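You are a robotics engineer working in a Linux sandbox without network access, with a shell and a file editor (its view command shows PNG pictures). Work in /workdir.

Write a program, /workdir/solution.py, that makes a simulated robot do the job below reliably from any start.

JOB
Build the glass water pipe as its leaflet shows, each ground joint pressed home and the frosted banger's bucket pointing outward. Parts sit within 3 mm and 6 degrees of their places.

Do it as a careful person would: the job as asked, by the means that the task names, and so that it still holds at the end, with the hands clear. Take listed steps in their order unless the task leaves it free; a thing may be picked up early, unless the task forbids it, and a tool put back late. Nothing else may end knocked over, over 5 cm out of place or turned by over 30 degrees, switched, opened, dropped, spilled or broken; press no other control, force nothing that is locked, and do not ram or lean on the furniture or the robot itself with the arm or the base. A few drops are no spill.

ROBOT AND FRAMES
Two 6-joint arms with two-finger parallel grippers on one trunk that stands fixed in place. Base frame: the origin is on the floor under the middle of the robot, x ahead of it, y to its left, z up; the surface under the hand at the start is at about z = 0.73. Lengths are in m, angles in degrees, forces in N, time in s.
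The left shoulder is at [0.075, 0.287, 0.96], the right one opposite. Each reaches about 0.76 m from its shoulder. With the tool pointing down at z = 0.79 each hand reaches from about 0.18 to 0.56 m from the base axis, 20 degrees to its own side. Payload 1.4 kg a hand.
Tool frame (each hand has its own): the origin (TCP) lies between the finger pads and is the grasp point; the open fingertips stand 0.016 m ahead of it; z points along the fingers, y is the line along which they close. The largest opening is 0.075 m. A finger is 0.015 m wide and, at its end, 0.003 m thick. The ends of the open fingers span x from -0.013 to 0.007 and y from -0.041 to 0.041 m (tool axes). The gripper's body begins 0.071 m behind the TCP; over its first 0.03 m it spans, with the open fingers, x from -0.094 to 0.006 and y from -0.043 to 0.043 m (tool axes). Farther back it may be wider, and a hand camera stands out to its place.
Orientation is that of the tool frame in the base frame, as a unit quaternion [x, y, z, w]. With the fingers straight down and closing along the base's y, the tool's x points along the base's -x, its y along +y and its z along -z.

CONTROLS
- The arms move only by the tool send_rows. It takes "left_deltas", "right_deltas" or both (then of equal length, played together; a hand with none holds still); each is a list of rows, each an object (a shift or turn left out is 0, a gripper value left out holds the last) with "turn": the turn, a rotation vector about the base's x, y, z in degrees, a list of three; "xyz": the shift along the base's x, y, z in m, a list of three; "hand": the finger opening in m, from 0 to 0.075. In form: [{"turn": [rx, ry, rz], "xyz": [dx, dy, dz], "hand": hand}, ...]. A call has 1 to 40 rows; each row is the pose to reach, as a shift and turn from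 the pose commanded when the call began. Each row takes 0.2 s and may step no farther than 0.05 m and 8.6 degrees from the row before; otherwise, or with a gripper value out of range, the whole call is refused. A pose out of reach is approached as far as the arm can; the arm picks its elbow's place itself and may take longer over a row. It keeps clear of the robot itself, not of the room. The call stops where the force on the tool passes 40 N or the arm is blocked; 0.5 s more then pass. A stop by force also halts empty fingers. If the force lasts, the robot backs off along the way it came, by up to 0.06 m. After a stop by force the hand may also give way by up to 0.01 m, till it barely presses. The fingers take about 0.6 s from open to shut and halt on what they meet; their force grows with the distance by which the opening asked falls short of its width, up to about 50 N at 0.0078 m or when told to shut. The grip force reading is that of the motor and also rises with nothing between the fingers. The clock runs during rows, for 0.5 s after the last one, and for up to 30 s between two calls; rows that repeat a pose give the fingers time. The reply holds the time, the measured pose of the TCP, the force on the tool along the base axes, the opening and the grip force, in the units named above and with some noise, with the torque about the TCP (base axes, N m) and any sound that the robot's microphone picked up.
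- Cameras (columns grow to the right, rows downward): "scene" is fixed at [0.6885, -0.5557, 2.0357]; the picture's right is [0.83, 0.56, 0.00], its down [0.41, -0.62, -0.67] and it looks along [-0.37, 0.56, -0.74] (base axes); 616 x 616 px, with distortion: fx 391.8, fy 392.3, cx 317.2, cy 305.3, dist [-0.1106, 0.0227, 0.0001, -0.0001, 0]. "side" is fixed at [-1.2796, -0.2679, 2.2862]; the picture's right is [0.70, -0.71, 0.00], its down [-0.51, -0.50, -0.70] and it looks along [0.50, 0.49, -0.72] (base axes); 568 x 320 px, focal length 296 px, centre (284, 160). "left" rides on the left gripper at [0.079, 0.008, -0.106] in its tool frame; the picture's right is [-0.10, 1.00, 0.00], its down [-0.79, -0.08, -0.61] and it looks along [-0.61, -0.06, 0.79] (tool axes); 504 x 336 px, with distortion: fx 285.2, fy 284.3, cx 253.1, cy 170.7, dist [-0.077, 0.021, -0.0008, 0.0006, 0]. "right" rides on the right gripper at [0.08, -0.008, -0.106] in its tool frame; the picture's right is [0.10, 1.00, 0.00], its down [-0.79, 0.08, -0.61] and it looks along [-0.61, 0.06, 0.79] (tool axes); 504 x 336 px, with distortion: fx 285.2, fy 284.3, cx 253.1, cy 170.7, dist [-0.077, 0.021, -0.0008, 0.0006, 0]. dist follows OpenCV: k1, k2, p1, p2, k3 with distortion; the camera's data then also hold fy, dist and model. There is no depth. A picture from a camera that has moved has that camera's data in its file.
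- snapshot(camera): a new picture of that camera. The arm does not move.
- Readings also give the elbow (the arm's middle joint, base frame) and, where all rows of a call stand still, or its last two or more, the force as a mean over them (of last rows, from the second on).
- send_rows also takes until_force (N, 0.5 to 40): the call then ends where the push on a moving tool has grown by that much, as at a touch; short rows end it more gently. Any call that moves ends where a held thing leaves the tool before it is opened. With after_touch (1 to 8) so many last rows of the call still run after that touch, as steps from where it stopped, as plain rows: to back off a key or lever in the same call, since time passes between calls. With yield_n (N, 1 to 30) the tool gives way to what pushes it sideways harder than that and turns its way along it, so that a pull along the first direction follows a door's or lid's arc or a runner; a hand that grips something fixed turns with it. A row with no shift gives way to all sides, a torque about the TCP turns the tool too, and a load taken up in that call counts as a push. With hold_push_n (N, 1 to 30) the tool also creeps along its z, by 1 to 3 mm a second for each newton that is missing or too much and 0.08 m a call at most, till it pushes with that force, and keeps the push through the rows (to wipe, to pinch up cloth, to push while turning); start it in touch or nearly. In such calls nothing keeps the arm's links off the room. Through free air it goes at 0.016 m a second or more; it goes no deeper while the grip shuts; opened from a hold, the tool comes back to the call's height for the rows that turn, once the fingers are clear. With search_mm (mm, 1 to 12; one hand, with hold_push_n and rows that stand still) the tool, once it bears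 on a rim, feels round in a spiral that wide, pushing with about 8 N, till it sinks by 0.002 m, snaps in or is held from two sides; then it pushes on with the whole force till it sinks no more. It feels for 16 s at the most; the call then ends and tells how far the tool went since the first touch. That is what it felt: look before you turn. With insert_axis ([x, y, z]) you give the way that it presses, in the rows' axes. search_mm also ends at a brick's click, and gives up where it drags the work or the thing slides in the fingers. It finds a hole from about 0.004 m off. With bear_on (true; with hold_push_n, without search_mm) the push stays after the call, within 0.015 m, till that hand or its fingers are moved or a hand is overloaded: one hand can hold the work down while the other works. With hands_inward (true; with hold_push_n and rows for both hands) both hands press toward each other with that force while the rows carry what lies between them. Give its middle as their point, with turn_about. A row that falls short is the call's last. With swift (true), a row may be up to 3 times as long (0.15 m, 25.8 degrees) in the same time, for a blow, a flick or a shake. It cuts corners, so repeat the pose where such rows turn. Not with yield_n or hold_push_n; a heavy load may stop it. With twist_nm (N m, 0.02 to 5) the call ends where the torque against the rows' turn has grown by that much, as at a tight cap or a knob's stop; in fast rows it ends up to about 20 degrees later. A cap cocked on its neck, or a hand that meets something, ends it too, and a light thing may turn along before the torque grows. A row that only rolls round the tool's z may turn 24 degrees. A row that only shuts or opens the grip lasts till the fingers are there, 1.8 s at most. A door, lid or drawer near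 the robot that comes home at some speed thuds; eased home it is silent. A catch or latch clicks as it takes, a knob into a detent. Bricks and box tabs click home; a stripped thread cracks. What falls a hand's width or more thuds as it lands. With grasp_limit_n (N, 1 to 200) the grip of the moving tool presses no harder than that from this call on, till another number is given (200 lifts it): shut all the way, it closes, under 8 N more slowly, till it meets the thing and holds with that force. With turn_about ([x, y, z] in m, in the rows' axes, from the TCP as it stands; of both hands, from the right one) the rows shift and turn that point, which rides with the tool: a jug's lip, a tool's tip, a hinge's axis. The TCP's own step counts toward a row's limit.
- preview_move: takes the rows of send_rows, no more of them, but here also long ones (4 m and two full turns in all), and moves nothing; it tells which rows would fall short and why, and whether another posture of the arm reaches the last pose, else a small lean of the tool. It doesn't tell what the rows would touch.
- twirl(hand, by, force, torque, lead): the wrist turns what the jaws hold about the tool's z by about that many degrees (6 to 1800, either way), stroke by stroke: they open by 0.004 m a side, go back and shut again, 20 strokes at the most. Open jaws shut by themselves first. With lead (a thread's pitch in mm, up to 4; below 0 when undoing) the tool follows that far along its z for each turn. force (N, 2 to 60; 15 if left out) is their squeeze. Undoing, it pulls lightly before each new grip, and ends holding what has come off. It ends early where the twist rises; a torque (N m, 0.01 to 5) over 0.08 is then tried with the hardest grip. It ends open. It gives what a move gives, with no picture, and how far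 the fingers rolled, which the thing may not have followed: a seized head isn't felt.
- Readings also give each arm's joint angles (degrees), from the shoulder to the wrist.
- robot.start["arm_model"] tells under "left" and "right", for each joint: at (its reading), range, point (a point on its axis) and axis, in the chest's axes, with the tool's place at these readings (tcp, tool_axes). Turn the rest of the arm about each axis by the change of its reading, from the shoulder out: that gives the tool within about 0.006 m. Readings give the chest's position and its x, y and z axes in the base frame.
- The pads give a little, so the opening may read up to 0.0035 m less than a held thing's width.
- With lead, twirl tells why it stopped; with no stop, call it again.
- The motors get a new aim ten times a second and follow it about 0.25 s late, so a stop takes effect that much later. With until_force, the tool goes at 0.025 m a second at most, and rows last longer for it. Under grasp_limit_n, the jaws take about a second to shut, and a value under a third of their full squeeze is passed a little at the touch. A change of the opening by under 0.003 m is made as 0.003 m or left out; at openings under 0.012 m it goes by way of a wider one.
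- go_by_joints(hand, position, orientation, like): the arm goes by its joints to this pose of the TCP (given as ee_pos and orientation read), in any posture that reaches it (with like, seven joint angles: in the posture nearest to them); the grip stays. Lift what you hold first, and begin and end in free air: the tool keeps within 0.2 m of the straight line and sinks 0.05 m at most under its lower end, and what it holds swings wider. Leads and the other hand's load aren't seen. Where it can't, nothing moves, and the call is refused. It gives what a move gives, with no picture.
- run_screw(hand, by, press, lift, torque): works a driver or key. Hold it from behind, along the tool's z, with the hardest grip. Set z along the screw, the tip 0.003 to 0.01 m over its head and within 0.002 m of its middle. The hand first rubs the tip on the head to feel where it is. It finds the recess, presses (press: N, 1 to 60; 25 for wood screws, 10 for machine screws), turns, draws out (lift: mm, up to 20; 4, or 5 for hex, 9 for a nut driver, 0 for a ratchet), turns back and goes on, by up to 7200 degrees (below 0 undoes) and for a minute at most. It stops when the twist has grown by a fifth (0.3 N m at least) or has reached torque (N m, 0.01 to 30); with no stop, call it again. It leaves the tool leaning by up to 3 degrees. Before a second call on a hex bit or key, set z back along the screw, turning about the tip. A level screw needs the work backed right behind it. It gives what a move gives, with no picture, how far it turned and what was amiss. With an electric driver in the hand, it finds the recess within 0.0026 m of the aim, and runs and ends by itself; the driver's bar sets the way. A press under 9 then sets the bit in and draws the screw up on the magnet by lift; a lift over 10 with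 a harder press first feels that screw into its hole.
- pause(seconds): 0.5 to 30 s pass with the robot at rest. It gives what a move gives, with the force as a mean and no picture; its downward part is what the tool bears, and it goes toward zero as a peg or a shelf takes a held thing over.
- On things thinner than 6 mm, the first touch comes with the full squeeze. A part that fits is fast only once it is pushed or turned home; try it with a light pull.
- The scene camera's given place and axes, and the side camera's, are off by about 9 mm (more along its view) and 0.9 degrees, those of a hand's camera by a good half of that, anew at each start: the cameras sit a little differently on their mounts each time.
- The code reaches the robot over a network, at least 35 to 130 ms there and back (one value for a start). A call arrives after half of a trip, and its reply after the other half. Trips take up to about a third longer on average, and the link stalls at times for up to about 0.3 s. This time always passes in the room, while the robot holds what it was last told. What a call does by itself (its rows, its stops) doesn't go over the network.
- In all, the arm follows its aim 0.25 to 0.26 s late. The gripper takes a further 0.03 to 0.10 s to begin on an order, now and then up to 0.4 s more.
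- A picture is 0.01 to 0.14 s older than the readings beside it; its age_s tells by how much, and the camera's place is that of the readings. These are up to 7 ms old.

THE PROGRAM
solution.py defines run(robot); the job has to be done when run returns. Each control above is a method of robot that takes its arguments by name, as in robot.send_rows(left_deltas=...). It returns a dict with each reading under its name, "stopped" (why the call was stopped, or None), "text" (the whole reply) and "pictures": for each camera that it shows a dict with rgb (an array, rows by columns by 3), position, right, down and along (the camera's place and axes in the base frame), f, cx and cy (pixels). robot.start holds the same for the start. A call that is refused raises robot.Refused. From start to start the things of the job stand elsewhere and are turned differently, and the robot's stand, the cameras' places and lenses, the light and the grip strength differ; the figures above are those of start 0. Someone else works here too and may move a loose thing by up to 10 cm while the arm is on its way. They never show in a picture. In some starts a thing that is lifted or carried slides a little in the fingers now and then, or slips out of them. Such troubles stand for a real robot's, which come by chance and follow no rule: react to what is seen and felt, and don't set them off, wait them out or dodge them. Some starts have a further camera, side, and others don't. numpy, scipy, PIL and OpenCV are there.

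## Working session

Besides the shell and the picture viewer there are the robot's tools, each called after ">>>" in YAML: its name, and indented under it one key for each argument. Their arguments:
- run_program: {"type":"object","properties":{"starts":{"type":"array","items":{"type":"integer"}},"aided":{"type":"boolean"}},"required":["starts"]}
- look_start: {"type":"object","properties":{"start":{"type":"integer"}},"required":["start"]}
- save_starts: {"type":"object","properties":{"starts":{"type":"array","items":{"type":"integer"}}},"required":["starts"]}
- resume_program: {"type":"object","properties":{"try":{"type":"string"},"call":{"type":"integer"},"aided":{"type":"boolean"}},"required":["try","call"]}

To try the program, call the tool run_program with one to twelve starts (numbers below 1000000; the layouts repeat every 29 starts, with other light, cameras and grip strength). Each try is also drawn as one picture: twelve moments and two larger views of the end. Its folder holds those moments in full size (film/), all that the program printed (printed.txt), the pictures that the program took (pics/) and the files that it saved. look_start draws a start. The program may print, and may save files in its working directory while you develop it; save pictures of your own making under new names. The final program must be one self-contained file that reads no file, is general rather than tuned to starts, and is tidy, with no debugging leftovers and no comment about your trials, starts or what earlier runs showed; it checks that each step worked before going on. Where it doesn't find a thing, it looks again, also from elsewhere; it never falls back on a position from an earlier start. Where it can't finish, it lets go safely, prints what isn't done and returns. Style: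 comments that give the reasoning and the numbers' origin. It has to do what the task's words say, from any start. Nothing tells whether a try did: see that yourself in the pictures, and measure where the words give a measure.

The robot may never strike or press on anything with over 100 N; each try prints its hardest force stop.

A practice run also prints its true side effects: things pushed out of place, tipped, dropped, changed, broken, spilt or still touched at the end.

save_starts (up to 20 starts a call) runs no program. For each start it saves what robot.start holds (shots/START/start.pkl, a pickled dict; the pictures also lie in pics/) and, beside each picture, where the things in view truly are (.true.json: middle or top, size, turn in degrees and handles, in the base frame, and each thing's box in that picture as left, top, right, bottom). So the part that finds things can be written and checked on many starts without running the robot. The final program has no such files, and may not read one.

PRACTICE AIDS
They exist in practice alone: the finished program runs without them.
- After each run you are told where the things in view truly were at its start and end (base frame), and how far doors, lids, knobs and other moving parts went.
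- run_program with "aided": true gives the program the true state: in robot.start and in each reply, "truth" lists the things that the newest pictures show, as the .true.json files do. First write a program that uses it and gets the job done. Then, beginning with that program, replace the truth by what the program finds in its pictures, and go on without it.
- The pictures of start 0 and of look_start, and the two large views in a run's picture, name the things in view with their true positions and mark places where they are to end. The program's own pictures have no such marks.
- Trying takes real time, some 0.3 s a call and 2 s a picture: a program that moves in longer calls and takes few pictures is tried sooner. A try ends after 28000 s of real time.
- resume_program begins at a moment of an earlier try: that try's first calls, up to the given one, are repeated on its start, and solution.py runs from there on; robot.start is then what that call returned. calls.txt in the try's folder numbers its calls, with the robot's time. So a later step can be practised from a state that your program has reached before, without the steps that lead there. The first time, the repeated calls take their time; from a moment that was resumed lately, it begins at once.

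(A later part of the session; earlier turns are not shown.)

>>> run_program:
  starts: [7033,7034,7035,7036,7037,7038,7039,7040,7042,7043,7044,7045]
  aided: false

```text
start 7033: the program ran to its end; ended at 1002 s after 690 calls; force stops 0; side effects: none; picture: runs/042_start7033/film.png
truly, at the start (base frame, m): honeycomb diffuser middle [0.443, 0.238, 0.757], turned -90.0 degrees; honeycomb diffuser middle [0.421, -0.267, 0.757], turned -98.0 degrees; banger liner middle [0.376, -0.079, 0.743], turned -143.0 degrees; bubble cap middle [0.431, -0.2, 0.771], turned -98.0 degrees; bowl lid middle [0.443, 0.306, 0.764], turned -90.0 degrees; long downstem middle [0.347, 0.229, 0.74], turned -159.0 degrees; reclaim catcher middle [0.366, -0.134, 0.745], turned 91.0 degrees; blue chamber middle [0.543, -0.285, 0.778], turned -98.0 degrees; small ash catcher middle [0.567, 0.306, 0.777], turned -90.0 degrees; frosted banger middle [0.498, -0.166, 0.765], turned -98.0 degrees; short downstem middle [0.505, 0.238, 0.766], turned -90.0 degrees; green chamber middle [0.567, 0.374, 0.778], turned -90.0 degrees; round bowl middle [0.505, 0.306, 0.762], turned -90.0 degrees; straight mouthpiece middle [0.553, -0.218, 0.787], turned -98.0 degrees; first bamboo rack middle [0.505, 0.306, 0.744], turned -90.0 degrees; second bamboo rack middle [0.492, -0.209, 0.744], turned -98.0 degrees
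truly, at the end (base frame, m): banger liner middle [0.499, -0.054, 0.881], turned 134.0 degrees; bubble cap middle [0.5, -0.054, 0.911], turned -98.0 degrees; bowl lid middle [0.499, 0.15, 0.95], turned -113.0 degrees; long downstem middle [0.499, 0.15, 0.793], turned -131.0 degrees; reclaim catcher middle [0.499, -0.01, 0.821], turned -130.0 degrees; blue chamber middle [0.499, 0.07, 0.835], turned -62.0 degrees; small ash catcher middle [0.499, 0.15, 0.852], turned -111.0 degrees; frosted banger middle [0.499, -0.035, 0.861], turned -90.0 degrees; short downstem middle [0.499, 0.15, 0.884], turned -90.0 degrees; green chamber middle [0.499, 0.07, 0.895], turned -118.0 degrees; round bowl middle [0.499, 0.15, 0.92], turned -102.0 degrees; straight mouthpiece middle [0.499, 0.07, 0.964], turned -62.0 degrees; first bamboo rack middle [0.505, 0.306, 0.744], turned -90.0 degrees; second bamboo rack middle [0.492, -0.209, 0.744], turned -98.0 degrees
The pipe is built.

start 7034: the program ran to its end; ended at 887 s after 620 calls; force stops 0; side effects: none; picture: runs/042_start7034/film.png
truly, at the start (base frame, m): honeycomb diffuser middle [0.422, 0.258, 0.757], turned -84.0 degrees; banger liner middle [0.431, -0.117, 0.752], turned -82.0 degrees; bubble cap middle [0.441, -0.185, 0.771], turned -82.0 degrees; bowl lid middle [0.415, 0.326, 0.764], turned -84.0 degrees; long downstem middle [0.545, 0.271, 0.774], turned -84.0 degrees; reclaim catcher middle [0.554, -0.1, 0.771], turned -82.0 degrees; blue chamber middle [0.573, -0.234, 0.778], turned -82.0 degrees; small ash catcher middle [0.538, 0.338, 0.777], turned -84.0 degrees; frosted banger middle [0.496, -0.133, 0.765], turned -82.0 degrees; short downstem middle [0.483, 0.264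, 0.766], turned -84.0 degrees; green chamber middle [0.531, 0.406, 0.778], turned -84.0 degrees; round bowl middle [0.476, 0.332, 0.762], turned -84.0 degrees; straight mouthpiece middle [0.564, -0.167, 0.787], turned -82.0 degrees; pipe base middle [0.498, 0.07, 0.772], turned -90.0 degrees; first bamboo rack middle [0.476, 0.332, 0.744], turned -84.0 degrees; second bamboo rack middle [0.502, -0.176, 0.744], turned -82.0 degrees
truly, at the end (base frame, m): banger liner middle [0.499, -0.054, 0.881], turned -71.0 degrees; bubble cap middle [0.5, -0.054, 0.911], turned -71.0 degrees; bowl lid middle [0.499, 0.151, 0.95], turned -95.0 degrees; long downstem middle [0.499, 0.15, 0.793], turned -103.0 degrees; reclaim catcher middle [0.499, -0.01, 0.821], turned -54.0 degrees; blue chamber middle [0.499, 0.07, 0.835], turned -59.0 degrees; small ash catcher middle [0.499, 0.15, 0.852], turned -105.0 degrees; frosted banger middle [0.498, -0.035, 0.861], turned -90.0 degrees; short downstem middle [0.499, 0.15, 0.884], turned -83.0 degrees; green chamber middle [0.499, 0.07, 0.895], turned -138.0 degrees; round bowl middle [0.499, 0.15, 0.92], turned -87.0 degrees; straight mouthpiece middle [0.499, 0.07, 0.964], turned -59.0 degrees; first bamboo rack middle [0.476, 0.332, 0.744], turned -84.0 degrees; second bamboo rack middle [0.502, -0.176, 0.744], turned -82.0 degrees
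The pipe is built.

start 7035: the program ran to its end; ended at 842 s after 603 calls; force stops 0; side effects: none; picture: runs/042_start7035/film.png
truly, at the start (base frame, m): honeycomb diffuser middle [0.314, 0.262, 0.757], turned -87.0 degrees; honeycomb diffuser middle [0.352, -0.302, 0.757], turned -85.0 degrees; banger liner middle [0.34, -0.166, 0.752], turned -85.0 degrees; bubble cap middle [0.346, -0.234, 0.771], turned -85.0 degrees; bowl lid middle [0.31, 0.33, 0.764], turned -87.0 degrees; long downstem middle [0.437, 0.269, 0.774], turned -87.0 degrees; reclaim catcher middle [0.464, -0.156, 0.771], turned -85.0 degrees; blue chamber middle [0.475, -0.291, 0.778], turned -85.0 degrees; small ash catcher middle [0.433, 0.337, 0.777], turned -87.0 degrees; frosted banger middle [0.404, -0.186, 0.765], turned -85.0 degrees; short downstem middle [0.375, 0.266, 0.766], turned -87.0 degrees; green chamber middle [0.43, 0.405, 0.778], turned -87.0 degrees; round bowl middle [0.372, 0.333, 0.762], turned -87.0 degrees; straight mouthpiece middle [0.47, -0.223, 0.787], turned -85.0 degrees; pipe base middle [0.398, 0.02, 0.772], turned -90.0 degrees; first bamboo rack middle [0.372, 0.333, 0.744], turned -87.0 degrees
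truly, at the end (base frame, m): banger liner middle [0.398, -0.104, 0.881], turned -36.0 degrees; bubble cap middle [0.398, -0.103, 0.911], turned -66.0 degrees; bowl lid middle [0.397, 0.1, 0.95], turned -47.0 degrees; reclaim catcher middle [0.398, -0.06, 0.821], turned -39.0 degrees; blue chamber middle [0.398, 0.02, 0.835], turned -55.0 degrees; small ash catcher middle [0.398, 0.1, 0.852], turned -126.0 degrees; frosted banger middle [0.398, -0.085, 0.861], turned -90.0 degrees; short downstem middle [0.398, 0.1, 0.884], turned -111.0 degrees; green chamber middle [0.398, 0.02, 0.895], turned -135.0 degrees; round bowl middle [0.398, 0.1, 0.92], turned -133.0 degrees; straight mouthpiece middle [0.398, 0.02, 0.964], turned -50.0 degrees; first bamboo rack middle [0.372, 0.333, 0.744], turned -87.0 degrees; second bamboo rack middle [0.408, -0.229, 0.744], turned -85.0 degrees; teal t-shirt middle [0.601, -0.532, 0.774], its own corners (two of the hem, then the upper outer ends) [[0.593, -0.438, 0.733], [0.62, -0.542, 0.732], [0.472, -0.451, 0.742], [0.66, -0.463, 0.731]], the middle of its top edge [0.569, -0.642, 0.734], 12% lying open
The pipe is built.

start 7036: the program ran to its end; ended at 764 s after 570 calls; force stops 0; side effects: none; picture: runs/042_start7036/film.png
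truly, at the start (base frame, m): honeycomb diffuser middle [0.297, 0.238, 0.757], turned -104.0 degrees; honeycomb diffuser middle [0.326, -0.308, 0.757], turned -94.0 degrees; banger liner middle [0.335, -0.173, 0.752], turned -94.0 degrees; bubble cap middle [0.331, -0.241, 0.771], turned -94.0 degrees; bowl lid middle [0.313, 0.304, 0.764], turned -104.0 degrees; long downstem middle [0.417, 0.208, 0.774], turned -104.0 degrees; reclaim catcher middle [0.459, -0.181, 0.771], turned -94.0 degrees; blue chamber middle [0.45, -0.317, 0.778], turned -94.0 degrees; small ash catcher middle [0.434, 0.274, 0.777], turned -104.0 degrees; frosted banger middle [0.395, -0.201, 0.765], turned -94.0 degrees; short downstem middle [0.357, 0.223, 0.766], turned -104.0 degrees; green chamber middle [0.45, 0.34, 0.778], turned -104.0 degrees; round bowl middle [0.374, 0.289, 0.762], turned -104.0 degrees; straight mouthpiece middle [0.454, -0.249, 0.787], turned -94.0 degrees; pipe base middle [0.398, 0.02, 0.772], turned -90.0 degrees; first bamboo rack middle [0.374, 0.289, 0.744], turned -104.0 degrees
truly, at the end (base frame, m): banger liner middle [0.398, -0.103, 0.881], turned -103.0 degrees; bubble cap middle [0.398, -0.103, 0.911], turned -74.0 degrees; bowl lid middle [0.398, 0.1, 0.95], turned -174.0 degrees; long downstem middle [0.398, 0.1, 0.793], turned -107.0 degrees; reclaim catcher middle [0.398, -0.06, 0.821], turned -52.0 degrees; blue chamber middle [0.398, 0.02, 0.835], turned -58.0 degrees; small ash catcher middle [0.398, 0.1, 0.852], turned -134.0 degrees; frosted banger middle [0.398, -0.084, 0.861], turned -90.0 degrees; short downstem middle [0.398, 0.1, 0.884], turned -132.0 degrees; green chamber middle [0.398, 0.02, 0.895], turned -146.0 degrees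; round bowl middle [0.398, 0.1, 0.92], turned -131.0 degrees; straight mouthpiece middle [0.398, 0.02, 0.964], turned -58.0 degrees; first bamboo rack middle [0.373, 0.289, 0.744], turned -104.0 degrees; second bamboo rack middle [0.392, -0.245, 0.744], turned -94.0 degrees; teal t-shirt middle [0.601, -0.531, 0.774], its own corners (two of the hem, then the upper outer ends) [[0.593, -0.438, 0.733], [0.62, -0.542, 0.732], [0.472, -0.451, 0.742], [0.66, -0.463, 0.731]], the middle of its top edge [0.569, -0.642, 0.734], 12% lying open
The pipe is built.

start 7037: the program ran to its end; ended at 896 s after 633 calls; force stops 0; side effects: none; picture: runs/042_start7037/film.png
truly, at the start (base frame, m): honeycomb diffuser middle [0.346, -0.28, 0.757], turned -88.0 degrees; banger liner middle [0.341, -0.144, 0.752], turned -88.0 degrees; bubble cap middle [0.344, -0.212, 0.771], turned -88.0 degrees; long downstem middle [0.409, 0.311, 0.774], turned -87.0 degrees; reclaim catcher middle [0.281, -0.027, 0.745], turned 0.0 degrees; blue chamber middle [0.47, -0.275, 0.778], turned -88.0 degrees; small ash catcher middle [0.405, 0.379, 0.777], turned -87.0 degrees; frosted banger middle [0.404, -0.166, 0.765], turned -88.0 degrees; short downstem middle [0.347, 0.307, 0.766], turned -87.0 degrees; green chamber middle [0.401, 0.446, 0.778], turned -87.0 degrees; round bowl middle [0.343, 0.375, 0.762], turned -87.0 degrees; straight mouthpiece middle [0.467, -0.207, 0.787], turned -88.0 degrees; first bamboo rack middle [0.343, 0.375, 0.744], turned -87.0 degrees; second bamboo rack middle [0.405, -0.209, 0.744], turned -88.0 degrees; pipe base middle [0.398, 0.07, 0.772], turned -90.0 degrees; pipe leaflet middle [0.675, -0.046, 0.863], turned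 -103.0 degrees
truly, at the end (base frame, m): banger liner middle [0.398, -0.053, 0.881], turned -52.0 degrees; bubble cap middle [0.398, -0.052, 0.911], turned -55.0 degrees; bowl lid middle [0.398, 0.15, 0.95], turned 127.0 degrees; long downstem middle [0.398, 0.15, 0.793], turned -107.0 degrees; reclaim catcher middle [0.398, -0.01, 0.821], turned 118.0 degrees; blue chamber middle [0.398, 0.07, 0.835], turned 23.0 degrees; small ash catcher middle [0.398, 0.15, 0.852], turned -124.0 degrees; frosted banger middle [0.398, -0.034, 0.861], turned -90.0 degrees; short downstem middle [0.398, 0.15, 0.884], turned -108.0 degrees; green chamber middle [0.398, 0.07, 0.895], turned -133.0 degrees; round bowl middle [0.398, 0.15, 0.92], turned -132.0 degrees; straight mouthpiece middle [0.398, 0.07, 0.964], turned -55.0 degrees; first bamboo rack middle [0.343, 0.375, 0.744], turned -87.0 degrees; second bamboo rack middle [0.405, -0.21, 0.744], turned -88.0 degrees; teal t-shirt middle [0.601, -0.482, 0.774], its own corners (two of the hem, then the upper outer ends) [[0.593, -0.388, 0.733], [0.62, -0.492, 0.732], [0.472, -0.401, 0.742], [0.66, -0.413, 0.731]], the middle of its top edge [0.569, -0.592, 0.734], 12% lying open
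The pipe is built.

start 7038: the program ran to its end; ended at 780 s after 574 calls; force stops 0; side effects: none; picture: runs/042_start7038/film.png
truly, at the start (base frame, m): honeycomb diffuser middle [0.355, 0.267, 0.757], turned -64.0 degrees; honeycomb diffuser middle [0.34, -0.298, 0.757], turned -81.0 degrees; banger liner middle [0.319, -0.163, 0.752], turned -81.0 degrees; bubble cap middle [0.329, -0.231, 0.771], turned -81.0 degrees; bowl lid middle [0.325, 0.328, 0.764], turned -64.0 degrees; long downstem middle [0.466, 0.322, 0.774], turned -64.0 degrees; reclaim catcher middle [0.442, -0.145, 0.771], turned -81.0 degrees; blue chamber middle [0.462, -0.279, 0.778], turned -81.0 degrees; small ash catcher middle [0.436, 0.383, 0.777], turned -64.0 degrees; frosted banger middle [0.384, -0.179, 0.765], turned -81.0 degrees; short downstem middle [0.411, 0.295, 0.766], turned -64.0 degrees; green chamber middle [0.406, 0.444, 0.778], turned -64.0 degrees; round bowl middle [0.381, 0.356, 0.762], turned -64.0 degrees; straight mouthpiece middle [0.452, -0.212, 0.787], turned -81.0 degrees; second bamboo rack middle [0.391, -0.221, 0.744], turned -81.0 degrees; pipe base middle [0.398, 0.07, 0.772], turned -90.0 degrees
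truly, at the end (base frame, m): banger liner middle [0.398, -0.053, 0.881], turned -76.0 degrees; bubble cap middle [0.398, -0.053, 0.911], turned -71.0 degrees; bowl lid middle [0.399, 0.151, 0.95], turned -46.0 degrees; long downstem middle [0.398, 0.15, 0.793], turned -100.0 degrees; reclaim catcher middle [0.398, -0.01, 0.821], turned -49.0 degrees; blue chamber middle [0.398, 0.07, 0.835], turned -59.0 degrees; small ash catcher middle [0.398, 0.15, 0.852], turned -104.0 degrees; frosted banger middle [0.398, -0.034, 0.861], turned -90.0 degrees; short downstem middle [0.398, 0.15, 0.884], turned -89.0 degrees; green chamber middle [0.398, 0.07, 0.895], turned -120.0 degrees; round bowl middle [0.398, 0.15, 0.92], turned -104.0 degrees; straight mouthpiece middle [0.398, 0.07, 0.964], turned -52.0 degrees; first bamboo rack middle [0.38, 0.356, 0.744], turned -64.0 degrees; second bamboo rack middle [0.391, -0.221, 0.744], turned -81.0 degrees; teal t-shirt middle [0.601, -0.482, 0.774], its own corners (two of the hem, then the upper outer ends) [[0.593, -0.388, 0.733], [0.62, -0.492, 0.732], [0.472, -0.401, 0.742], [0.66, -0.413, 0.731]], the middle of its top edge [0.569, -0.592, 0.734], 12% lying open
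The pipe is built.

start 7039: the program ran to its end; ended at 934 s after 673 calls; force stops 0; side effects: none; picture: runs/042_start7039/film.png
truly, at the start (base frame, m): honeycomb diffuser middle [0.407, 0.293, 0.757], turned -78.0 degrees; honeycomb diffuser middle [0.423, -0.257, 0.757], turned -91.0 degrees; banger liner middle [0.425, -0.122, 0.752], turned -91.0 degrees; bubble cap middle [0.424, -0.19, 0.771], turned -91.0 degrees; bowl lid middle [0.393, 0.359, 0.764], turned -78.0 degrees; long downstem middle [0.528, 0.319, 0.774], turned -78.0 degrees; reclaim catcher middle [0.549, -0.124, 0.771], turned -91.0 degrees; blue chamber middle [0.547, -0.26, 0.778], turned -91.0 degrees; small ash catcher middle [0.514, 0.385, 0.777], turned -78.0 degrees; frosted banger middle [0.487, -0.147, 0.765], turned -91.0 degrees; short downstem middle [0.597, 0.202, 0.741], turned -43.0 degrees; green chamber middle [0.5, 0.452, 0.778], turned -78.0 degrees; round bowl middle [0.453, 0.372, 0.762], turned -78.0 degrees; straight mouthpiece middle [0.548, -0.192, 0.787], turned -91.0 degrees; first bamboo rack middle [0.453, 0.372, 0.744], turned -78.0 degrees; pipe base middle [0.498, 0.07, 0.772], turned -90.0 degrees
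truly, at the end (base frame, m): banger liner middle [0.499, -0.053, 0.881], turned -100.0 degrees; bubble cap middle [0.499, -0.053, 0.911], turned -76.0 degrees; bowl lid middle [0.499, 0.15, 0.95], turned -100.0 degrees; long downstem middle [0.498, 0.15, 0.793], turned -96.0 degrees; reclaim catcher middle [0.498, -0.01, 0.821], turned -68.0 degrees; blue chamber middle [0.498, 0.07, 0.835], turned -52.0 degrees; small ash catcher middle [0.498, 0.15, 0.852], turned -104.0 degrees; frosted banger middle [0.498, -0.035, 0.861], turned -90.0 degrees; short downstem middle [0.498, 0.15, 0.884], turned -107.0 degrees; green chamber middle [0.498, 0.07, 0.895], turned -129.0 degrees; round bowl middle [0.498, 0.15, 0.92], turned -104.0 degrees; straight mouthpiece middle [0.498, 0.07, 0.964], turned -69.0 degrees; first bamboo rack middle [0.453, 0.372, 0.744], turned -78.0 degrees; second bamboo rack middle [0.486, -0.191, 0.744], turned -91.0 degrees
The pipe is built.

start 7040: the program ran to its end; ended at 941 s after 650 calls; force stops 0; side effects: none; picture: runs/042_start7040/film.png
truly, at the start (base frame, m): honeycomb diffuser middle [0.427, 0.229, 0.757], turned -87.0 degrees; banger liner middle [0.421, -0.191, 0.752], turned -75.0 degrees; bubble cap middle [0.44, -0.257, 0.771], turned -75.0 degrees; bowl lid middle [0.423, 0.297, 0.764], turned -87.0 degrees; long downstem middle [0.413, 0.405, 0.77], turned 23.0 degrees; reclaim catcher middle [0.541, -0.158, 0.771], turned -75.0 degrees; blue chamber middle [0.577, -0.289, 0.778], turned -75.0 degrees; small ash catcher middle [0.547, 0.304, 0.777], turned -87.0 degrees; frosted banger middle [0.488, -0.199, 0.765], turned -75.0 degrees; short downstem middle [0.496, 0.166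, 0.741], turned -164.0 degrees; green chamber middle [0.543, 0.372, 0.778], turned -87.0 degrees; round bowl middle [0.485, 0.301, 0.762], turned -87.0 degrees; straight mouthpiece middle [0.559, -0.224, 0.787], turned -75.0 degrees; pipe base middle [0.498, 0.02, 0.772], turned -90.0 degrees; first bamboo rack middle [0.485, 0.301, 0.744], turned -87.0 degrees; second bamboo rack middle [0.499, -0.24, 0.744], turned -75.0 degrees
truly, at the end (base frame, m): banger liner middle [0.499, -0.104, 0.881], turned -81.0 degrees; bubble cap middle [0.499, -0.103, 0.911], turned -64.0 degrees; bowl lid middle [0.498, 0.099, 0.95], turned -101.0 degrees; long downstem middle [0.498, 0.1, 0.793], turned -31.0 degrees; reclaim catcher middle [0.498, -0.06, 0.821], turned -56.0 degrees; blue chamber middle [0.498, 0.02, 0.835], turned 32.0 degrees; small ash catcher middle [0.498, 0.1, 0.852], turned -110.0 degrees; frosted banger middle [0.498, -0.085, 0.861], turned -91.0 degrees; short downstem middle [0.498, 0.1, 0.884], turned 127.0 degrees; green chamber middle [0.498, 0.02, 0.895], turned -126.0 degrees; round bowl middle [0.498, 0.1, 0.92], turned -113.0 degrees; straight mouthpiece middle [0.498, 0.02, 0.964], turned -51.0 degrees; first bamboo rack middle [0.485, 0.3, 0.744], turned -87.0 degrees; second bamboo rack middle [0.499, -0.24, 0.744], turned -75.0 degrees
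The pipe is built.

start 7042: the program ran to its end; ended at 816 s after 607 calls; force stops 0; side effects: none; picture: runs/042_start7042/film.png
truly, at the start (base frame, m): honeycomb diffuser middle [0.314, 0.169, 0.757], turned -100.0 degrees; honeycomb diffuser middle [0.354, -0.359, 0.757], turned -83.0 degrees; banger liner middle [0.337, -0.224, 0.752], turned -83.0 degrees; bubble cap middle [0.345, -0.291, 0.771], turned -83.0 degrees; bowl lid middle [0.326, 0.236, 0.764], turned -100.0 degrees; long downstem middle [0.437, 0.147, 0.774], turned -100.0 degrees; reclaim catcher middle [0.461, -0.209, 0.771], turned -83.0 degrees; blue chamber middle [0.477, -0.344, 0.778], turned -83.0 degrees; small ash catcher middle [0.449, 0.214, 0.777], turned -100.0 degrees; frosted banger middle [0.402, -0.241, 0.765], turned -83.0 degrees; short downstem middle [0.375, 0.158, 0.766], turned -100.0 degrees; green chamber middle [0.461, 0.281, 0.778], turned -100.0 degrees; round bowl middle [0.425, 0.393, 0.742], turned 72.0 degrees; straight mouthpiece middle [0.469, -0.277, 0.787], turned -83.0 degrees; second bamboo rack middle [0.407, -0.284, 0.744], turned -83.0 degrees; pipe base middle [0.398, -0.03, 0.772], turned -90.0 degrees
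truly, at the end (base frame, m): banger liner middle [0.399, -0.153, 0.881], turned -35.0 degrees; bubble cap middle [0.399, -0.153, 0.911], turned -55.0 degrees; bowl lid middle [0.398, 0.049, 0.95], turned -126.0 degrees; long downstem middle [0.398, 0.05, 0.793], turned -111.0 degrees; reclaim catcher middle [0.398, -0.11, 0.821], turned -62.0 degrees; blue chamber middle [0.398, -0.03, 0.835], turned -18.0 degrees; small ash catcher middle [0.398, 0.05, 0.852], turned -122.0 degrees; frosted banger middle [0.398, -0.135, 0.861], turned -90.0 degrees; short downstem middle [0.398, 0.05, 0.884], turned -114.0 degrees; green chamber middle [0.398, -0.03, 0.895], turned -142.0 degrees; round bowl middle [0.398, 0.05, 0.92], turned 99.0 degrees; straight mouthpiece middle [0.398, -0.03, 0.964], turned -48.0 degrees; second bamboo rack middle [0.407, -0.284, 0.744], turned -83.0 degrees; first bamboo rack middle [0.387, 0.225, 0.744], turned -100.0 degrees; teal t-shirt middle [0.601, -0.582, 0.774], its own corners (two of the hem, then the upper outer ends) [[0.593, -0.488, 0.733], [0.62, -0.592, 0.732], [0.472, -0.501, 0.742], [0.66, -0.513, 0.731]], the middle of its top edge [0.569, -0.692, 0.734], 12% lying open
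The pipe is built.

start 7043: the program ran to its end; ended at 927 s after 672 calls; force stops 0; side effects: none; picture: runs/042_start7043/film.png
truly, at the start (base frame, m): honeycomb diffuser middle [0.366, 0.277, 0.757], turned -90.0 degrees; honeycomb diffuser middle [0.394, -0.28, 0.757], turned -87.0 degrees; banger liner middle [0.387, -0.144, 0.752], turned -87.0 degrees; bubble cap middle [0.391, -0.212, 0.771], turned -87.0 degrees; bowl lid middle [0.366, 0.345, 0.764], turned -90.0 degrees; long downstem middle [0.379, 0.473, 0.74], turned 117.0 degrees; reclaim catcher middle [0.511, -0.138, 0.771], turned -87.0 degrees; blue chamber middle [0.518, -0.274, 0.778], turned -87.0 degrees; small ash catcher middle [0.49, 0.345, 0.777], turned -90.0 degrees; frosted banger middle [0.451, -0.166, 0.765], turned -87.0 degrees; short downstem middle [0.428, 0.277, 0.766], turned -90.0 degrees; green chamber middle [0.49, 0.413, 0.778], turned -90.0 degrees; round bowl middle [0.295, 0.413, 0.742], turned 135.0 degrees; straight mouthpiece middle [0.515, -0.206, 0.787], turned -87.0 degrees; pipe base middle [0.448, 0.07, 0.772], turned -90.0 degrees; first bamboo rack middle [0.428, 0.345, 0.744], turned -90.0 degrees
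truly, at the end (base frame, m): banger liner middle [0.448, -0.053, 0.881], turned -81.0 degrees; bubble cap middle [0.448, -0.052, 0.911], turned -73.0 degrees; bowl lid middle [0.448, 0.149, 0.95], turned -112.0 degrees; long downstem middle [0.449, 0.15, 0.793], turned -177.0 degrees; reclaim catcher middle [0.448, -0.01, 0.821], turned -53.0 degrees; blue chamber middle [0.449, 0.07, 0.835], turned -52.0 degrees; small ash catcher middle [0.449, 0.15, 0.852], turned -127.0 degrees; frosted banger middle [0.448, -0.034, 0.861], turned -91.0 degrees; short downstem middle [0.449, 0.15, 0.884], turned -112.0 degrees; green chamber middle [0.449, 0.07, 0.895], turned -140.0 degrees; round bowl middle [0.449, 0.15, 0.92], turned -101.0 degrees; straight mouthpiece middle [0.449, 0.07, 0.964], turned -59.0 degrees; first bamboo rack middle [0.428, 0.345, 0.744], turned -90.0 degrees; second bamboo rack middle [0.453, -0.209, 0.744], turned -87.0 degrees; teal t-shirt middle [0.651, -0.482, 0.774], its own corners (two of the hem, then the upper outer ends) [[0.643, -0.388, 0.733], [0.67, -0.492, 0.732], [0.522, -0.401, 0.742], [0.71, -0.413, 0.731]], the middle of its top edge [0.619, -0.592, 0.734], 12% lying open
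The pipe is built.

start 7044: the program ran to its end; ended at 1025 s after 765 calls; force stops 0; side effects: none; picture: runs/042_start7044/film.png
truly, at the start (base frame, m): honeycomb diffuser middle [0.416, 0.327, 0.757], turned -90.0 degrees; honeycomb diffuser middle [0.416, -0.223, 0.757], turned -90.0 degrees; banger liner middle [0.416, -0.087, 0.752], turned -90.0 degrees; bubble cap middle [0.416, -0.155, 0.771], turned -90.0 degrees; bowl lid middle [0.416, 0.395, 0.764], turned -90.0 degrees; long downstem middle [0.353, 0.268, 0.74], turned 123.0 degrees; reclaim catcher middle [0.54, -0.087, 0.771], turned -90.0 degrees; blue chamber middle [0.54, -0.223, 0.778], turned -90.0 degrees; small ash catcher middle [0.54, 0.395, 0.777], turned -90.0 degrees; frosted banger middle [0.478, -0.112, 0.765], turned -90.0 degrees; short downstem middle [0.324, 0.521, 0.741], turned -149.0 degrees; green chamber middle [0.54, 0.463, 0.778], turned -90.0 degrees; round bowl middle [0.478, 0.395, 0.762], turned -90.0 degrees; straight mouthpiece middle [0.54, -0.155, 0.787], turned -90.0 degrees; pipe base middle [0.498, 0.12, 0.772], turned -90.0 degrees; first bamboo rack middle [0.478, 0.395, 0.744], turned -90.0 degrees
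truly, at the end (base frame, m): banger liner middle [0.498, -0.003, 0.881], turned -80.0 degrees; bubble cap middle [0.499, -0.003, 0.911], turned -77.0 degrees; bowl lid middle [0.501, 0.2, 0.95], turned -109.0 degrees; long downstem middle [0.5, 0.2, 0.793], turned -169.0 degrees; reclaim catcher middle [0.498, 0.04, 0.821], turned -53.0 degrees; blue chamber middle [0.499, 0.12, 0.835], turned -57.0 degrees; small ash catcher middle [0.5, 0.2, 0.852], turned -106.0 degrees; frosted banger middle [0.498, 0.016, 0.861], turned -91.0 degrees; short downstem middle [0.5, 0.2, 0.884], turned 127.0 degrees; green chamber middle [0.499, 0.12, 0.895], turned -136.0 degrees; round bowl middle [0.5, 0.2, 0.92], turned -106.0 degrees; straight mouthpiece middle [0.499, 0.12, 0.964], turned -63.0 degrees; first bamboo rack middle [0.478, 0.395, 0.744], turned -90.0 degrees; second bamboo rack middle [0.478, -0.155, 0.744], turned -90.0 degrees
The pipe is built.

start 7045: the program ran to its end; ended at 820 s after 590 calls; force stops 0; side effects: none; picture: runs/042_start7045/film.png
truly, at the start (base frame, m): honeycomb diffuser middle [0.349, 0.113, 0.757], turned -86.0 degrees; honeycomb diffuser middle [0.404, -0.394, 0.757], turned -86.0 degrees; banger liner middle [0.394, -0.258, 0.752], turned -86.0 degrees; bubble cap middle [0.399, -0.326, 0.771], turned -86.0 degrees; bowl lid middle [0.344, 0.181, 0.764], turned -86.0 degrees; long downstem middle [0.473, 0.122, 0.774], turned -86.0 degrees; reclaim catcher middle [0.517, -0.249, 0.771], turned -86.0 degrees; blue chamber middle [0.527, -0.385, 0.778], turned -86.0 degrees; small ash catcher middle [0.467, 0.19, 0.777], turned -86.0 degrees; frosted banger middle [0.457, -0.278, 0.765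], turned -86.0 degrees; short downstem middle [0.411, 0.117, 0.766], turned -86.0 degrees; green chamber middle [0.462, 0.258, 0.778], turned -86.0 degrees; round bowl middle [0.406, 0.185, 0.762], turned -86.0 degrees; straight mouthpiece middle [0.522, -0.317, 0.787], turned -86.0 degrees; second bamboo rack middle [0.461, -0.322, 0.744], turned -86.0 degrees; first bamboo rack middle [0.406, 0.185, 0.744], turned -86.0 degrees
truly, at the end (base frame, m): banger liner middle [0.449, -0.204, 0.881], turned -45.0 degrees; bubble cap middle [0.45, -0.204, 0.911], turned -58.0 degrees; bowl lid middle [0.449, 0.0, 0.95], turned -112.0 degrees; long downstem middle [0.449, 0.0, 0.793], turned -93.0 degrees; reclaim catcher middle [0.448, -0.16, 0.821], turned -72.0 degrees; blue chamber middle [0.448, -0.08, 0.835], turned -19.0 degrees; small ash catcher middle [0.449, 0.0, 0.852], turned -102.0 degrees; frosted banger middle [0.448, -0.185, 0.861], turned -90.0 degrees; short downstem middle [0.449, 0.0, 0.884], turned -101.0 degrees; green chamber middle [0.448, -0.08, 0.895], turned -125.0 degrees; round bowl middle [0.449, 0.0, 0.92], turned -93.0 degrees; straight mouthpiece middle [0.448, -0.08, 0.964], turned -53.0 degrees; second bamboo rack middle [0.46, -0.322, 0.744], turned -86.0 degrees; first bamboo rack middle [0.406, 0.185, 0.744], turned -86.0 degrees
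The pipe is built.
```

```bash
cd /workdir; grep -c pause runs/042_*/calls.txt; cat runs/042_*/printed.txt | sort | uniq -c; python3 endmont.py 042; sed -n 1,67p src/40_kit.py | cut -c1-170; cmp solution.py runs/042_start7045/solution.py && echo same
```

```text
runs/042_start7033/calls.txt:0
runs/042_start7034/calls.txt:0
runs/042_start7035/calls.txt:0
runs/042_start7036/calls.txt:0
runs/042_start7037/calls.txt:0
runs/042_start7038/calls.txt:0
runs/042_start7039/calls.txt:0
runs/042_start7040/calls.txt:0
runs/042_start7042/calls.txt:0
runs/042_start7043/calls.txt:0
runs/042_start7044/calls.txt:0
runs/042_start7045/calls.txt:0
     12 The pipe is built.
# ----------------------------------------------------------------------------- the kit
# Sizes are in mm, each in the thing's own frame. They are measured from outlines in close hand-camera pictures.

TABLE_Z = 0.73
BENCH_HALF_WIDTH = 0.66  # the wall stands 0.70 m beside the kit's middle
(OTHER, PAPER, BAMBOO, PLATE, CLEAR, RED, BLUE, GREEN, TEAL, PURPLE, AMBER, YELLOW, PINK, BLACK, IVORY) = range(15)
# Seen from the kit's middle, the bench's far right corner holds a heap of cloth, which is simply kept out of.
CORNER = [box(OTHER, (30, 400), (-700, -440), (0, 160))]
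RACK_TOP = 29 * MM
RACK = [box(BAMBOO, (-90, 90), (-100, 100), (4, 29))]
LEAFLET = [Block(PAPER, [(x, side * y, z) for x, y, z in ((-96, 210, 0), (38, 210, 265), (96, 150, 0)) for side in (-1, 1)])]
BASE = [Block(PLATE, [(sx * (23 + 25 * np.cos(a)), sy * (85 + 25 * np.sin(a)), z) for sx in (-1, 1) for sy in (-1, 1)
                      for a in np.linspace(0, np.pi / 2, 7) for z in (0, 10.7)]),
        Lathe(CLEAR, [(11, 34), (44, 34), (54, 26), (58, 18.5), (85, 18.5)]),
        Lathe(CLEAR, [(11, 13.3), (78, 13.3)], frame((0, 0.08, 0))),
        Lathe(CLEAR, [(11, 13.3), (78, 13.3)], frame((0, -0.08, 0))),
        rod(CLEAR, (0, 33, 26), (0, 67, 26), 6), rod(CLEAR, (0, -33, 26), (0, -67, 26), 6)]
CHAMBER = [(0, 13.1), (21, 14.1), (21, 19.5), (29, 24), (52, 24), (55, 18.5), (81, 18.5)]
DIFFUSER = [(0, 12.8), (3.5, 12.8), (3.5, 4), (30, 4), (30, 6), (47, 6)]
SHAPES = {
    "long downstem": [Lathe(RED, [(0, 6.1), (35, 6.1), (35, 8.1), (56, 9.1), (56, 11.7), (81, 11.7)])],
    "small ash catcher": [Lathe(CLEAR, [(0, 6.2), (21, 7.1), (21, 19), (55, 19), (55, 12.5), (79, 12.5)])],
    "short downstem": [Lathe(BLUE, [(0, 6.1), (19, 6.1), (19, 8.1), (40, 9.1), (40, 11.7), (65, 11.7)])],
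    "round bowl": [Lathe(YELLOW, [(0, 6.2), (21, 7.1), (21, 11.3), (31, 16), (49, 16)])],
    "bowl lid": [Lathe(BLACK, [(0, 10), (8, 10), (8, 16), (12, 16), (12, 6.7), (27, 6.7)])],
    "first diffuser": [Lathe(AMBER, DIFFUSER)],
    "second diffuser": [Lathe(AMBER, DIFFUSER)],
    "blue chamber": [Lathe(BLUE, CHAMBER)],
    "green chamber": [Lathe(GREEN, CHAMBER)],
    "straight mouthpiece": [Lathe(TEAL, [(0, 13.1), (21, 14.1), (21, 18.8), (42, 15.8), (84, 15), (93, 20), (99, 20)])],
    "reclaim catcher": [Lathe(PURPLE, [(0, 8.1), (21, 9.1), (21, 15), (43, 15), (43, 11), (67, 11)])],
    "frosted banger": [Lathe(CLEAR, [(0, 6.2), (21, 7.1), (21, 9.6), (24, 9.6), (24, 5.3), (37, 5.3)]),
                       rod(CLEAR, (0, 0, 35.5), (0, -2.8, 42.6), 5.3), rod(CLEAR, (0, -2.2, 42), (0, -9.3, 44.8), 5.3),
                       rod(CLEAR, (0, -8, 44.8), (0, -30, 44.8), 5.3),
                       Lathe(CLEAR, [(22, 15), (55, 15)], frame((0, -0.044, 0)))],
    "banger liner": [Lathe(IVORY, [(0, 10.8), (25, 10.8), (25, 15), (37, 15)])],
    "bubble cap": [Lathe(PINK, [(0, 7), (8, 7), (8, 13.5), (17, 13.5), (22, 10.5), (26, 6), (40, 6)])],
}
# Each part's hole: rack (1 left, -1 right), row, column, height of the part's foot.
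SLOTS = {"long downstem": (1, 1, -1, 4), "small ash catcher": (1, 1, 0, 8), "green chamber": (1, 1, 1, 8),
         "short downstem": (1, 0, -1, 4), "round bowl": (1, 0, 0, 8), "first diffuser": (1, -1, -1, 4),
         "bowl lid": (1, -1, 0, 21), "reclaim catcher": (-1, 1, 1, 8), "straight mouthpiece": (-1, 1, 0, 8),
         "blue chamber": (-1, 1, -1, 8), "frosted banger": (-1, 0, 1, 8), "banger liner": (-1, -1, 1, 4),
         "bubble cap": (-1, -1, 0, 21), "second diffuser": (-1, -1, -1, 4)}
# As the leaflet shows: what takes each part, where its foot then is in that one's frame, how deep it is in the socket.
SEATS = {"first diffuser": ("base", (0, 0, 57), 28), "reclaim catcher": ("base", (0, -80, 57), 21),
         "long downstem": ("base", (0, 80, 22.5), 56), "blue chamber": ("base", (0, 0, 64), 21),
         "frosted banger": ("reclaim catcher", (0, 0, 46), 21), "small ash catcher": ("long downstem", (0, 0, 60), 21),
         "second diffuser": ("blue chamber", (0, 0, 53), 28), "banger liner": ("frosted banger", (0, -44, 29), 25),
         "short downstem": ("small ash catcher", (0, 0, 40), 40), "green chamber": ("blue chamber", (0, 0, 60), 21),
         "bubble cap": ("banger liner", (0, 0, 29), 8), "round bowl": ("short downstem", (0, 0, 44), 21),
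         "bowl lid": ("round bowl", (0, 0, 41), 8), "straight mouthpiece": ("green chamber", (0, 0, 60.5), 21)}
# How high over its seat each part's foot is clear of everything; a diffuser's stem stands 19 mm out of its socket.
CLEAR_HEIGHTS = {name: (depth + 19 * name.endswith("chamber")) * MM for name, (_, _, depth) in SEATS.items()}
# The heights over its seat at which a part can land on the socket's rim: with its foot, a downstem also with its cone.
LEDGES = {name: [depth * MM] + [21 * MM] * name.endswith("downstem") for name, (_, _, depth) in SEATS.items()}
# The leaflet's steps 2 to 6. Within a step the order is free; this one leaves the hand most room.
STEPS = [list(SEATS)[first:first + 3] for first in range(0, len(SEATS), 3)]
# These lie loose in their sockets; all other joints are ground cones that snap home.
DROP_IN = {"first diffuser", "second diffuser", "banger liner", "bubble cap", "bowl lid"}


def slot_pose(name):
    _, row, column, foot = SLOTS[name]
    return frame((0.062 * row, 0.068 * column, foot * MM))


same
```

View /tmp/a.png

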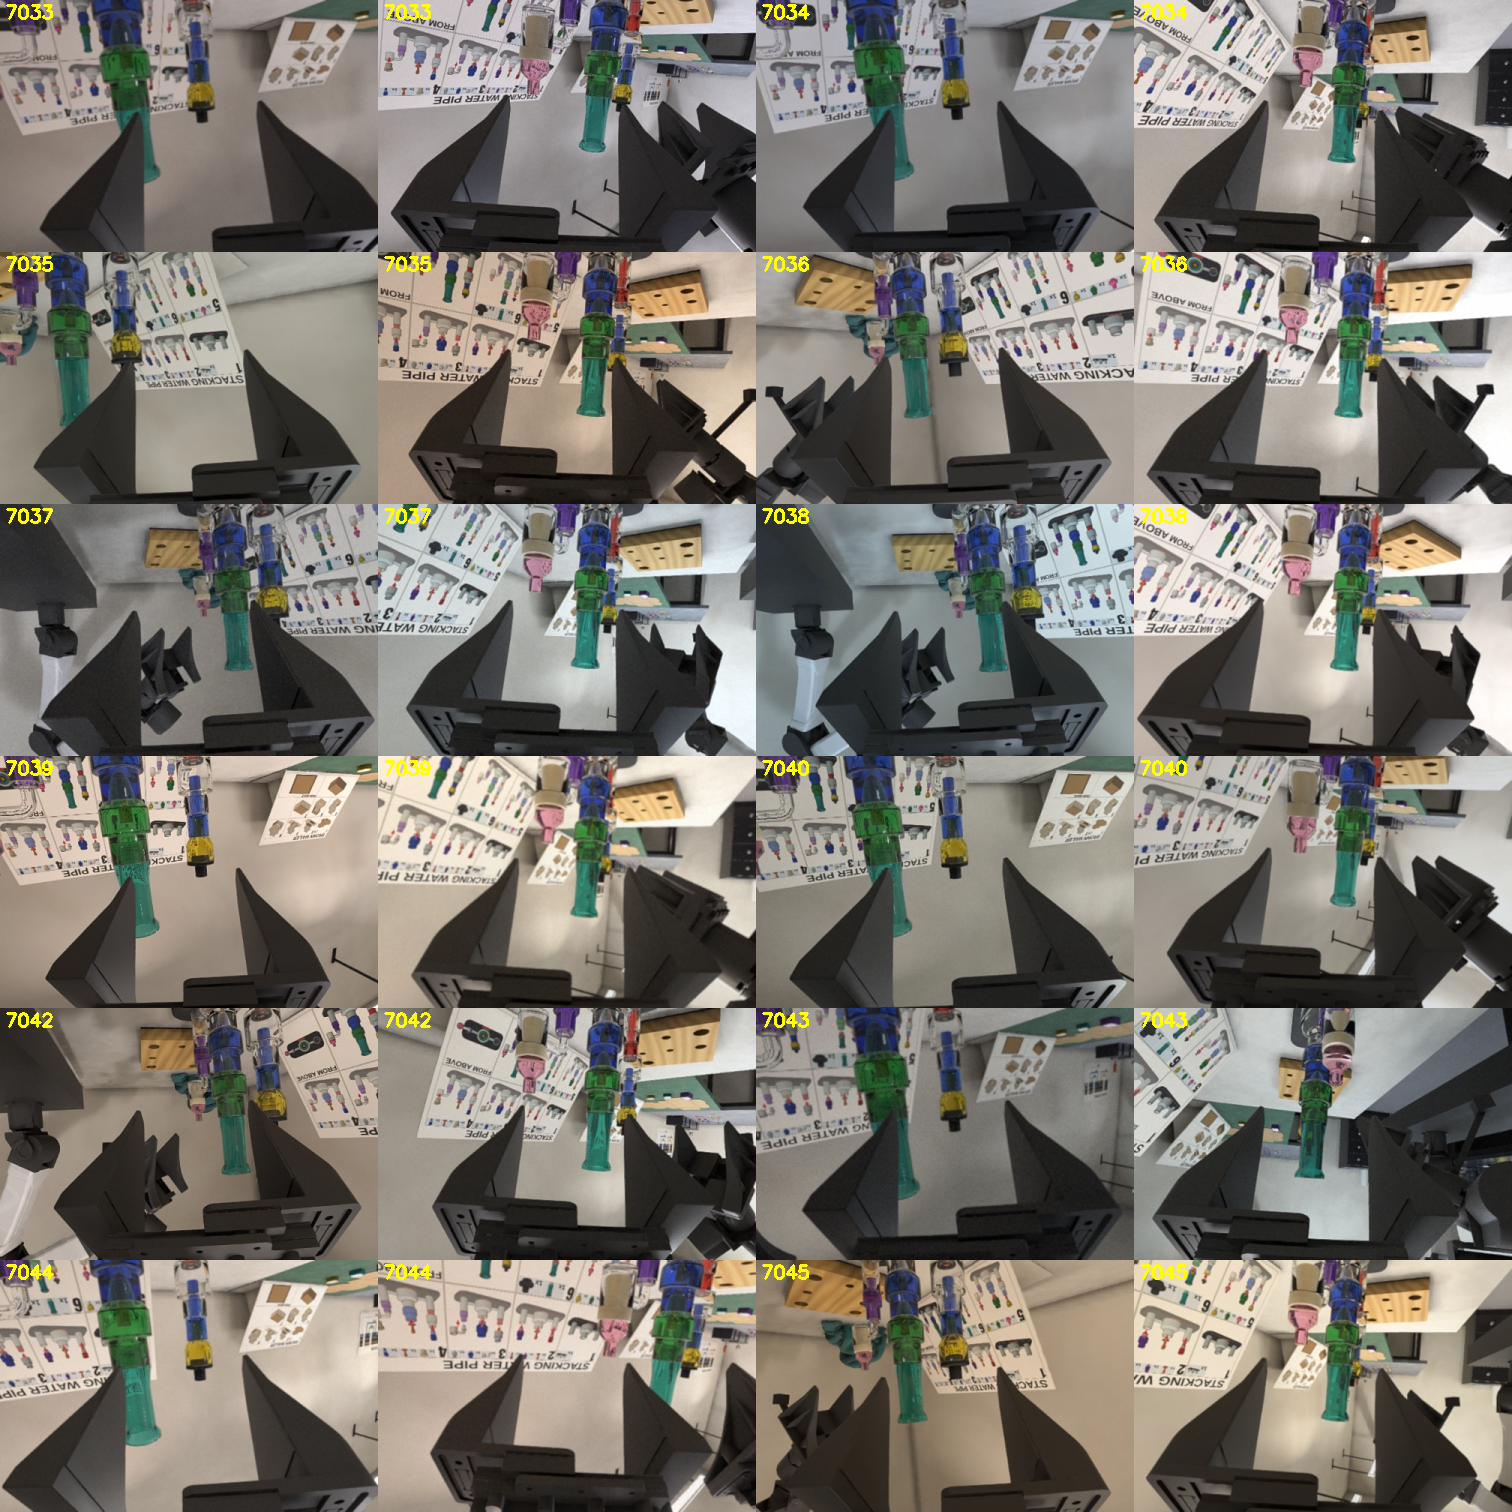

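View /workdir/runs/042_start7044/film.png

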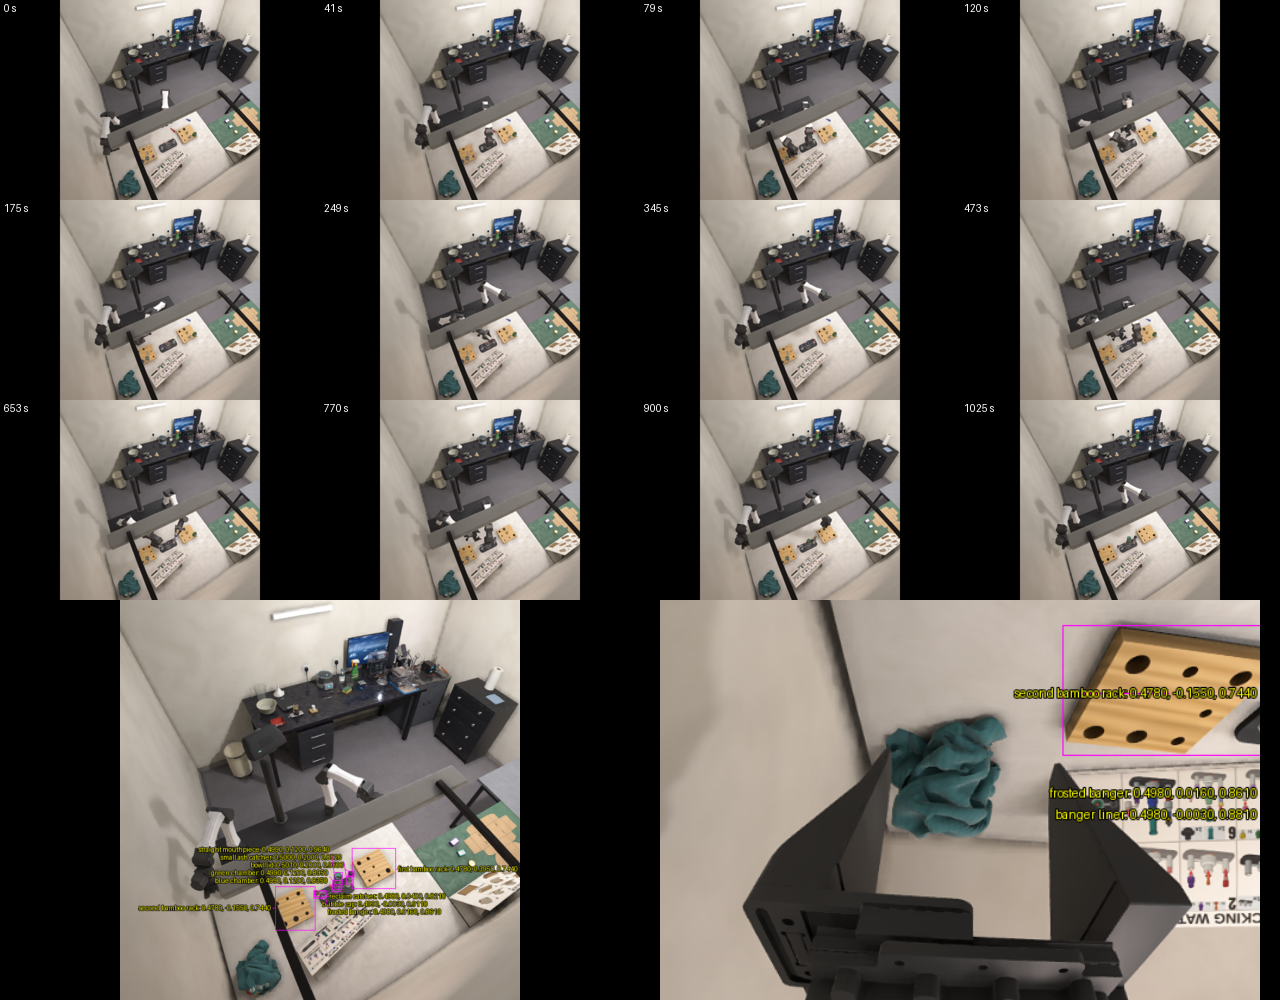

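```bash
cd /workdir; python3 -m pyflakes solution.py 2>&1 | head; n=$(grep -n '^WEIGHTS' solution.py | cut -d: -f1); head -$n solution.py | grep -nE 'open\(|np\.load|pickle|truth|imwrite|\.save\(f|TODO|debug|print\(|^import|^from' | cut -c1-150; head -22 solution.py; python3 -c "import solution; print(callable(solution.run))"; ls -l solution.py
```

```text
python3.13: No module named pyflakes
9:import base64
10:import copy
11:import functools
12:import itertools
13:import lzma
14:import re
16:import cv2
17:import numpy as np
18:from numpy.lib.stride_tricks import sliding_window_view
19:from scipy.sparse.csgraph import dijkstra
20:from scipy.spatial import ConvexHull
21:from scipy.spatial.transform import Rotation
2098:                print("%s: %s" % (part.name, setback))
2116:        print("Stopped: %r" % error)
2119:    print("Not done: " + ", ".join(left) if left else "The pipe is built.")
"""Builds the stacking glass water pipe in the order of its leaflet.

A joint takes a part only within about 2 mm, while the arms' readings are off by several times that. So all work is
done by sight. The hand cameras' pictures are split into the looks of the kit's things, the outlines of their known
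shapes are fitted to those, and the same fit keeps track of the arms' own errors. One hand carries a part while the
other one's camera watches the joint from the side. A ground joint is pressed until it is heard to snap home.
No place is assumed: the base, the racks and the parts are looked for, and looked for again when they have moved.
"""
import base64
import copy
import functools
import itertools
import lzma
import re

import cv2
import numpy as np
from numpy.lib.stride_tricks import sliding_window_view
from scipy.sparse.csgraph import dijkstra
from scipy.spatial import ConvexHull
from scipy.spatial.transform import Rotation

True
-rw-r--r-- 1 agent agent 191190 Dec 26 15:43 solution.py
```

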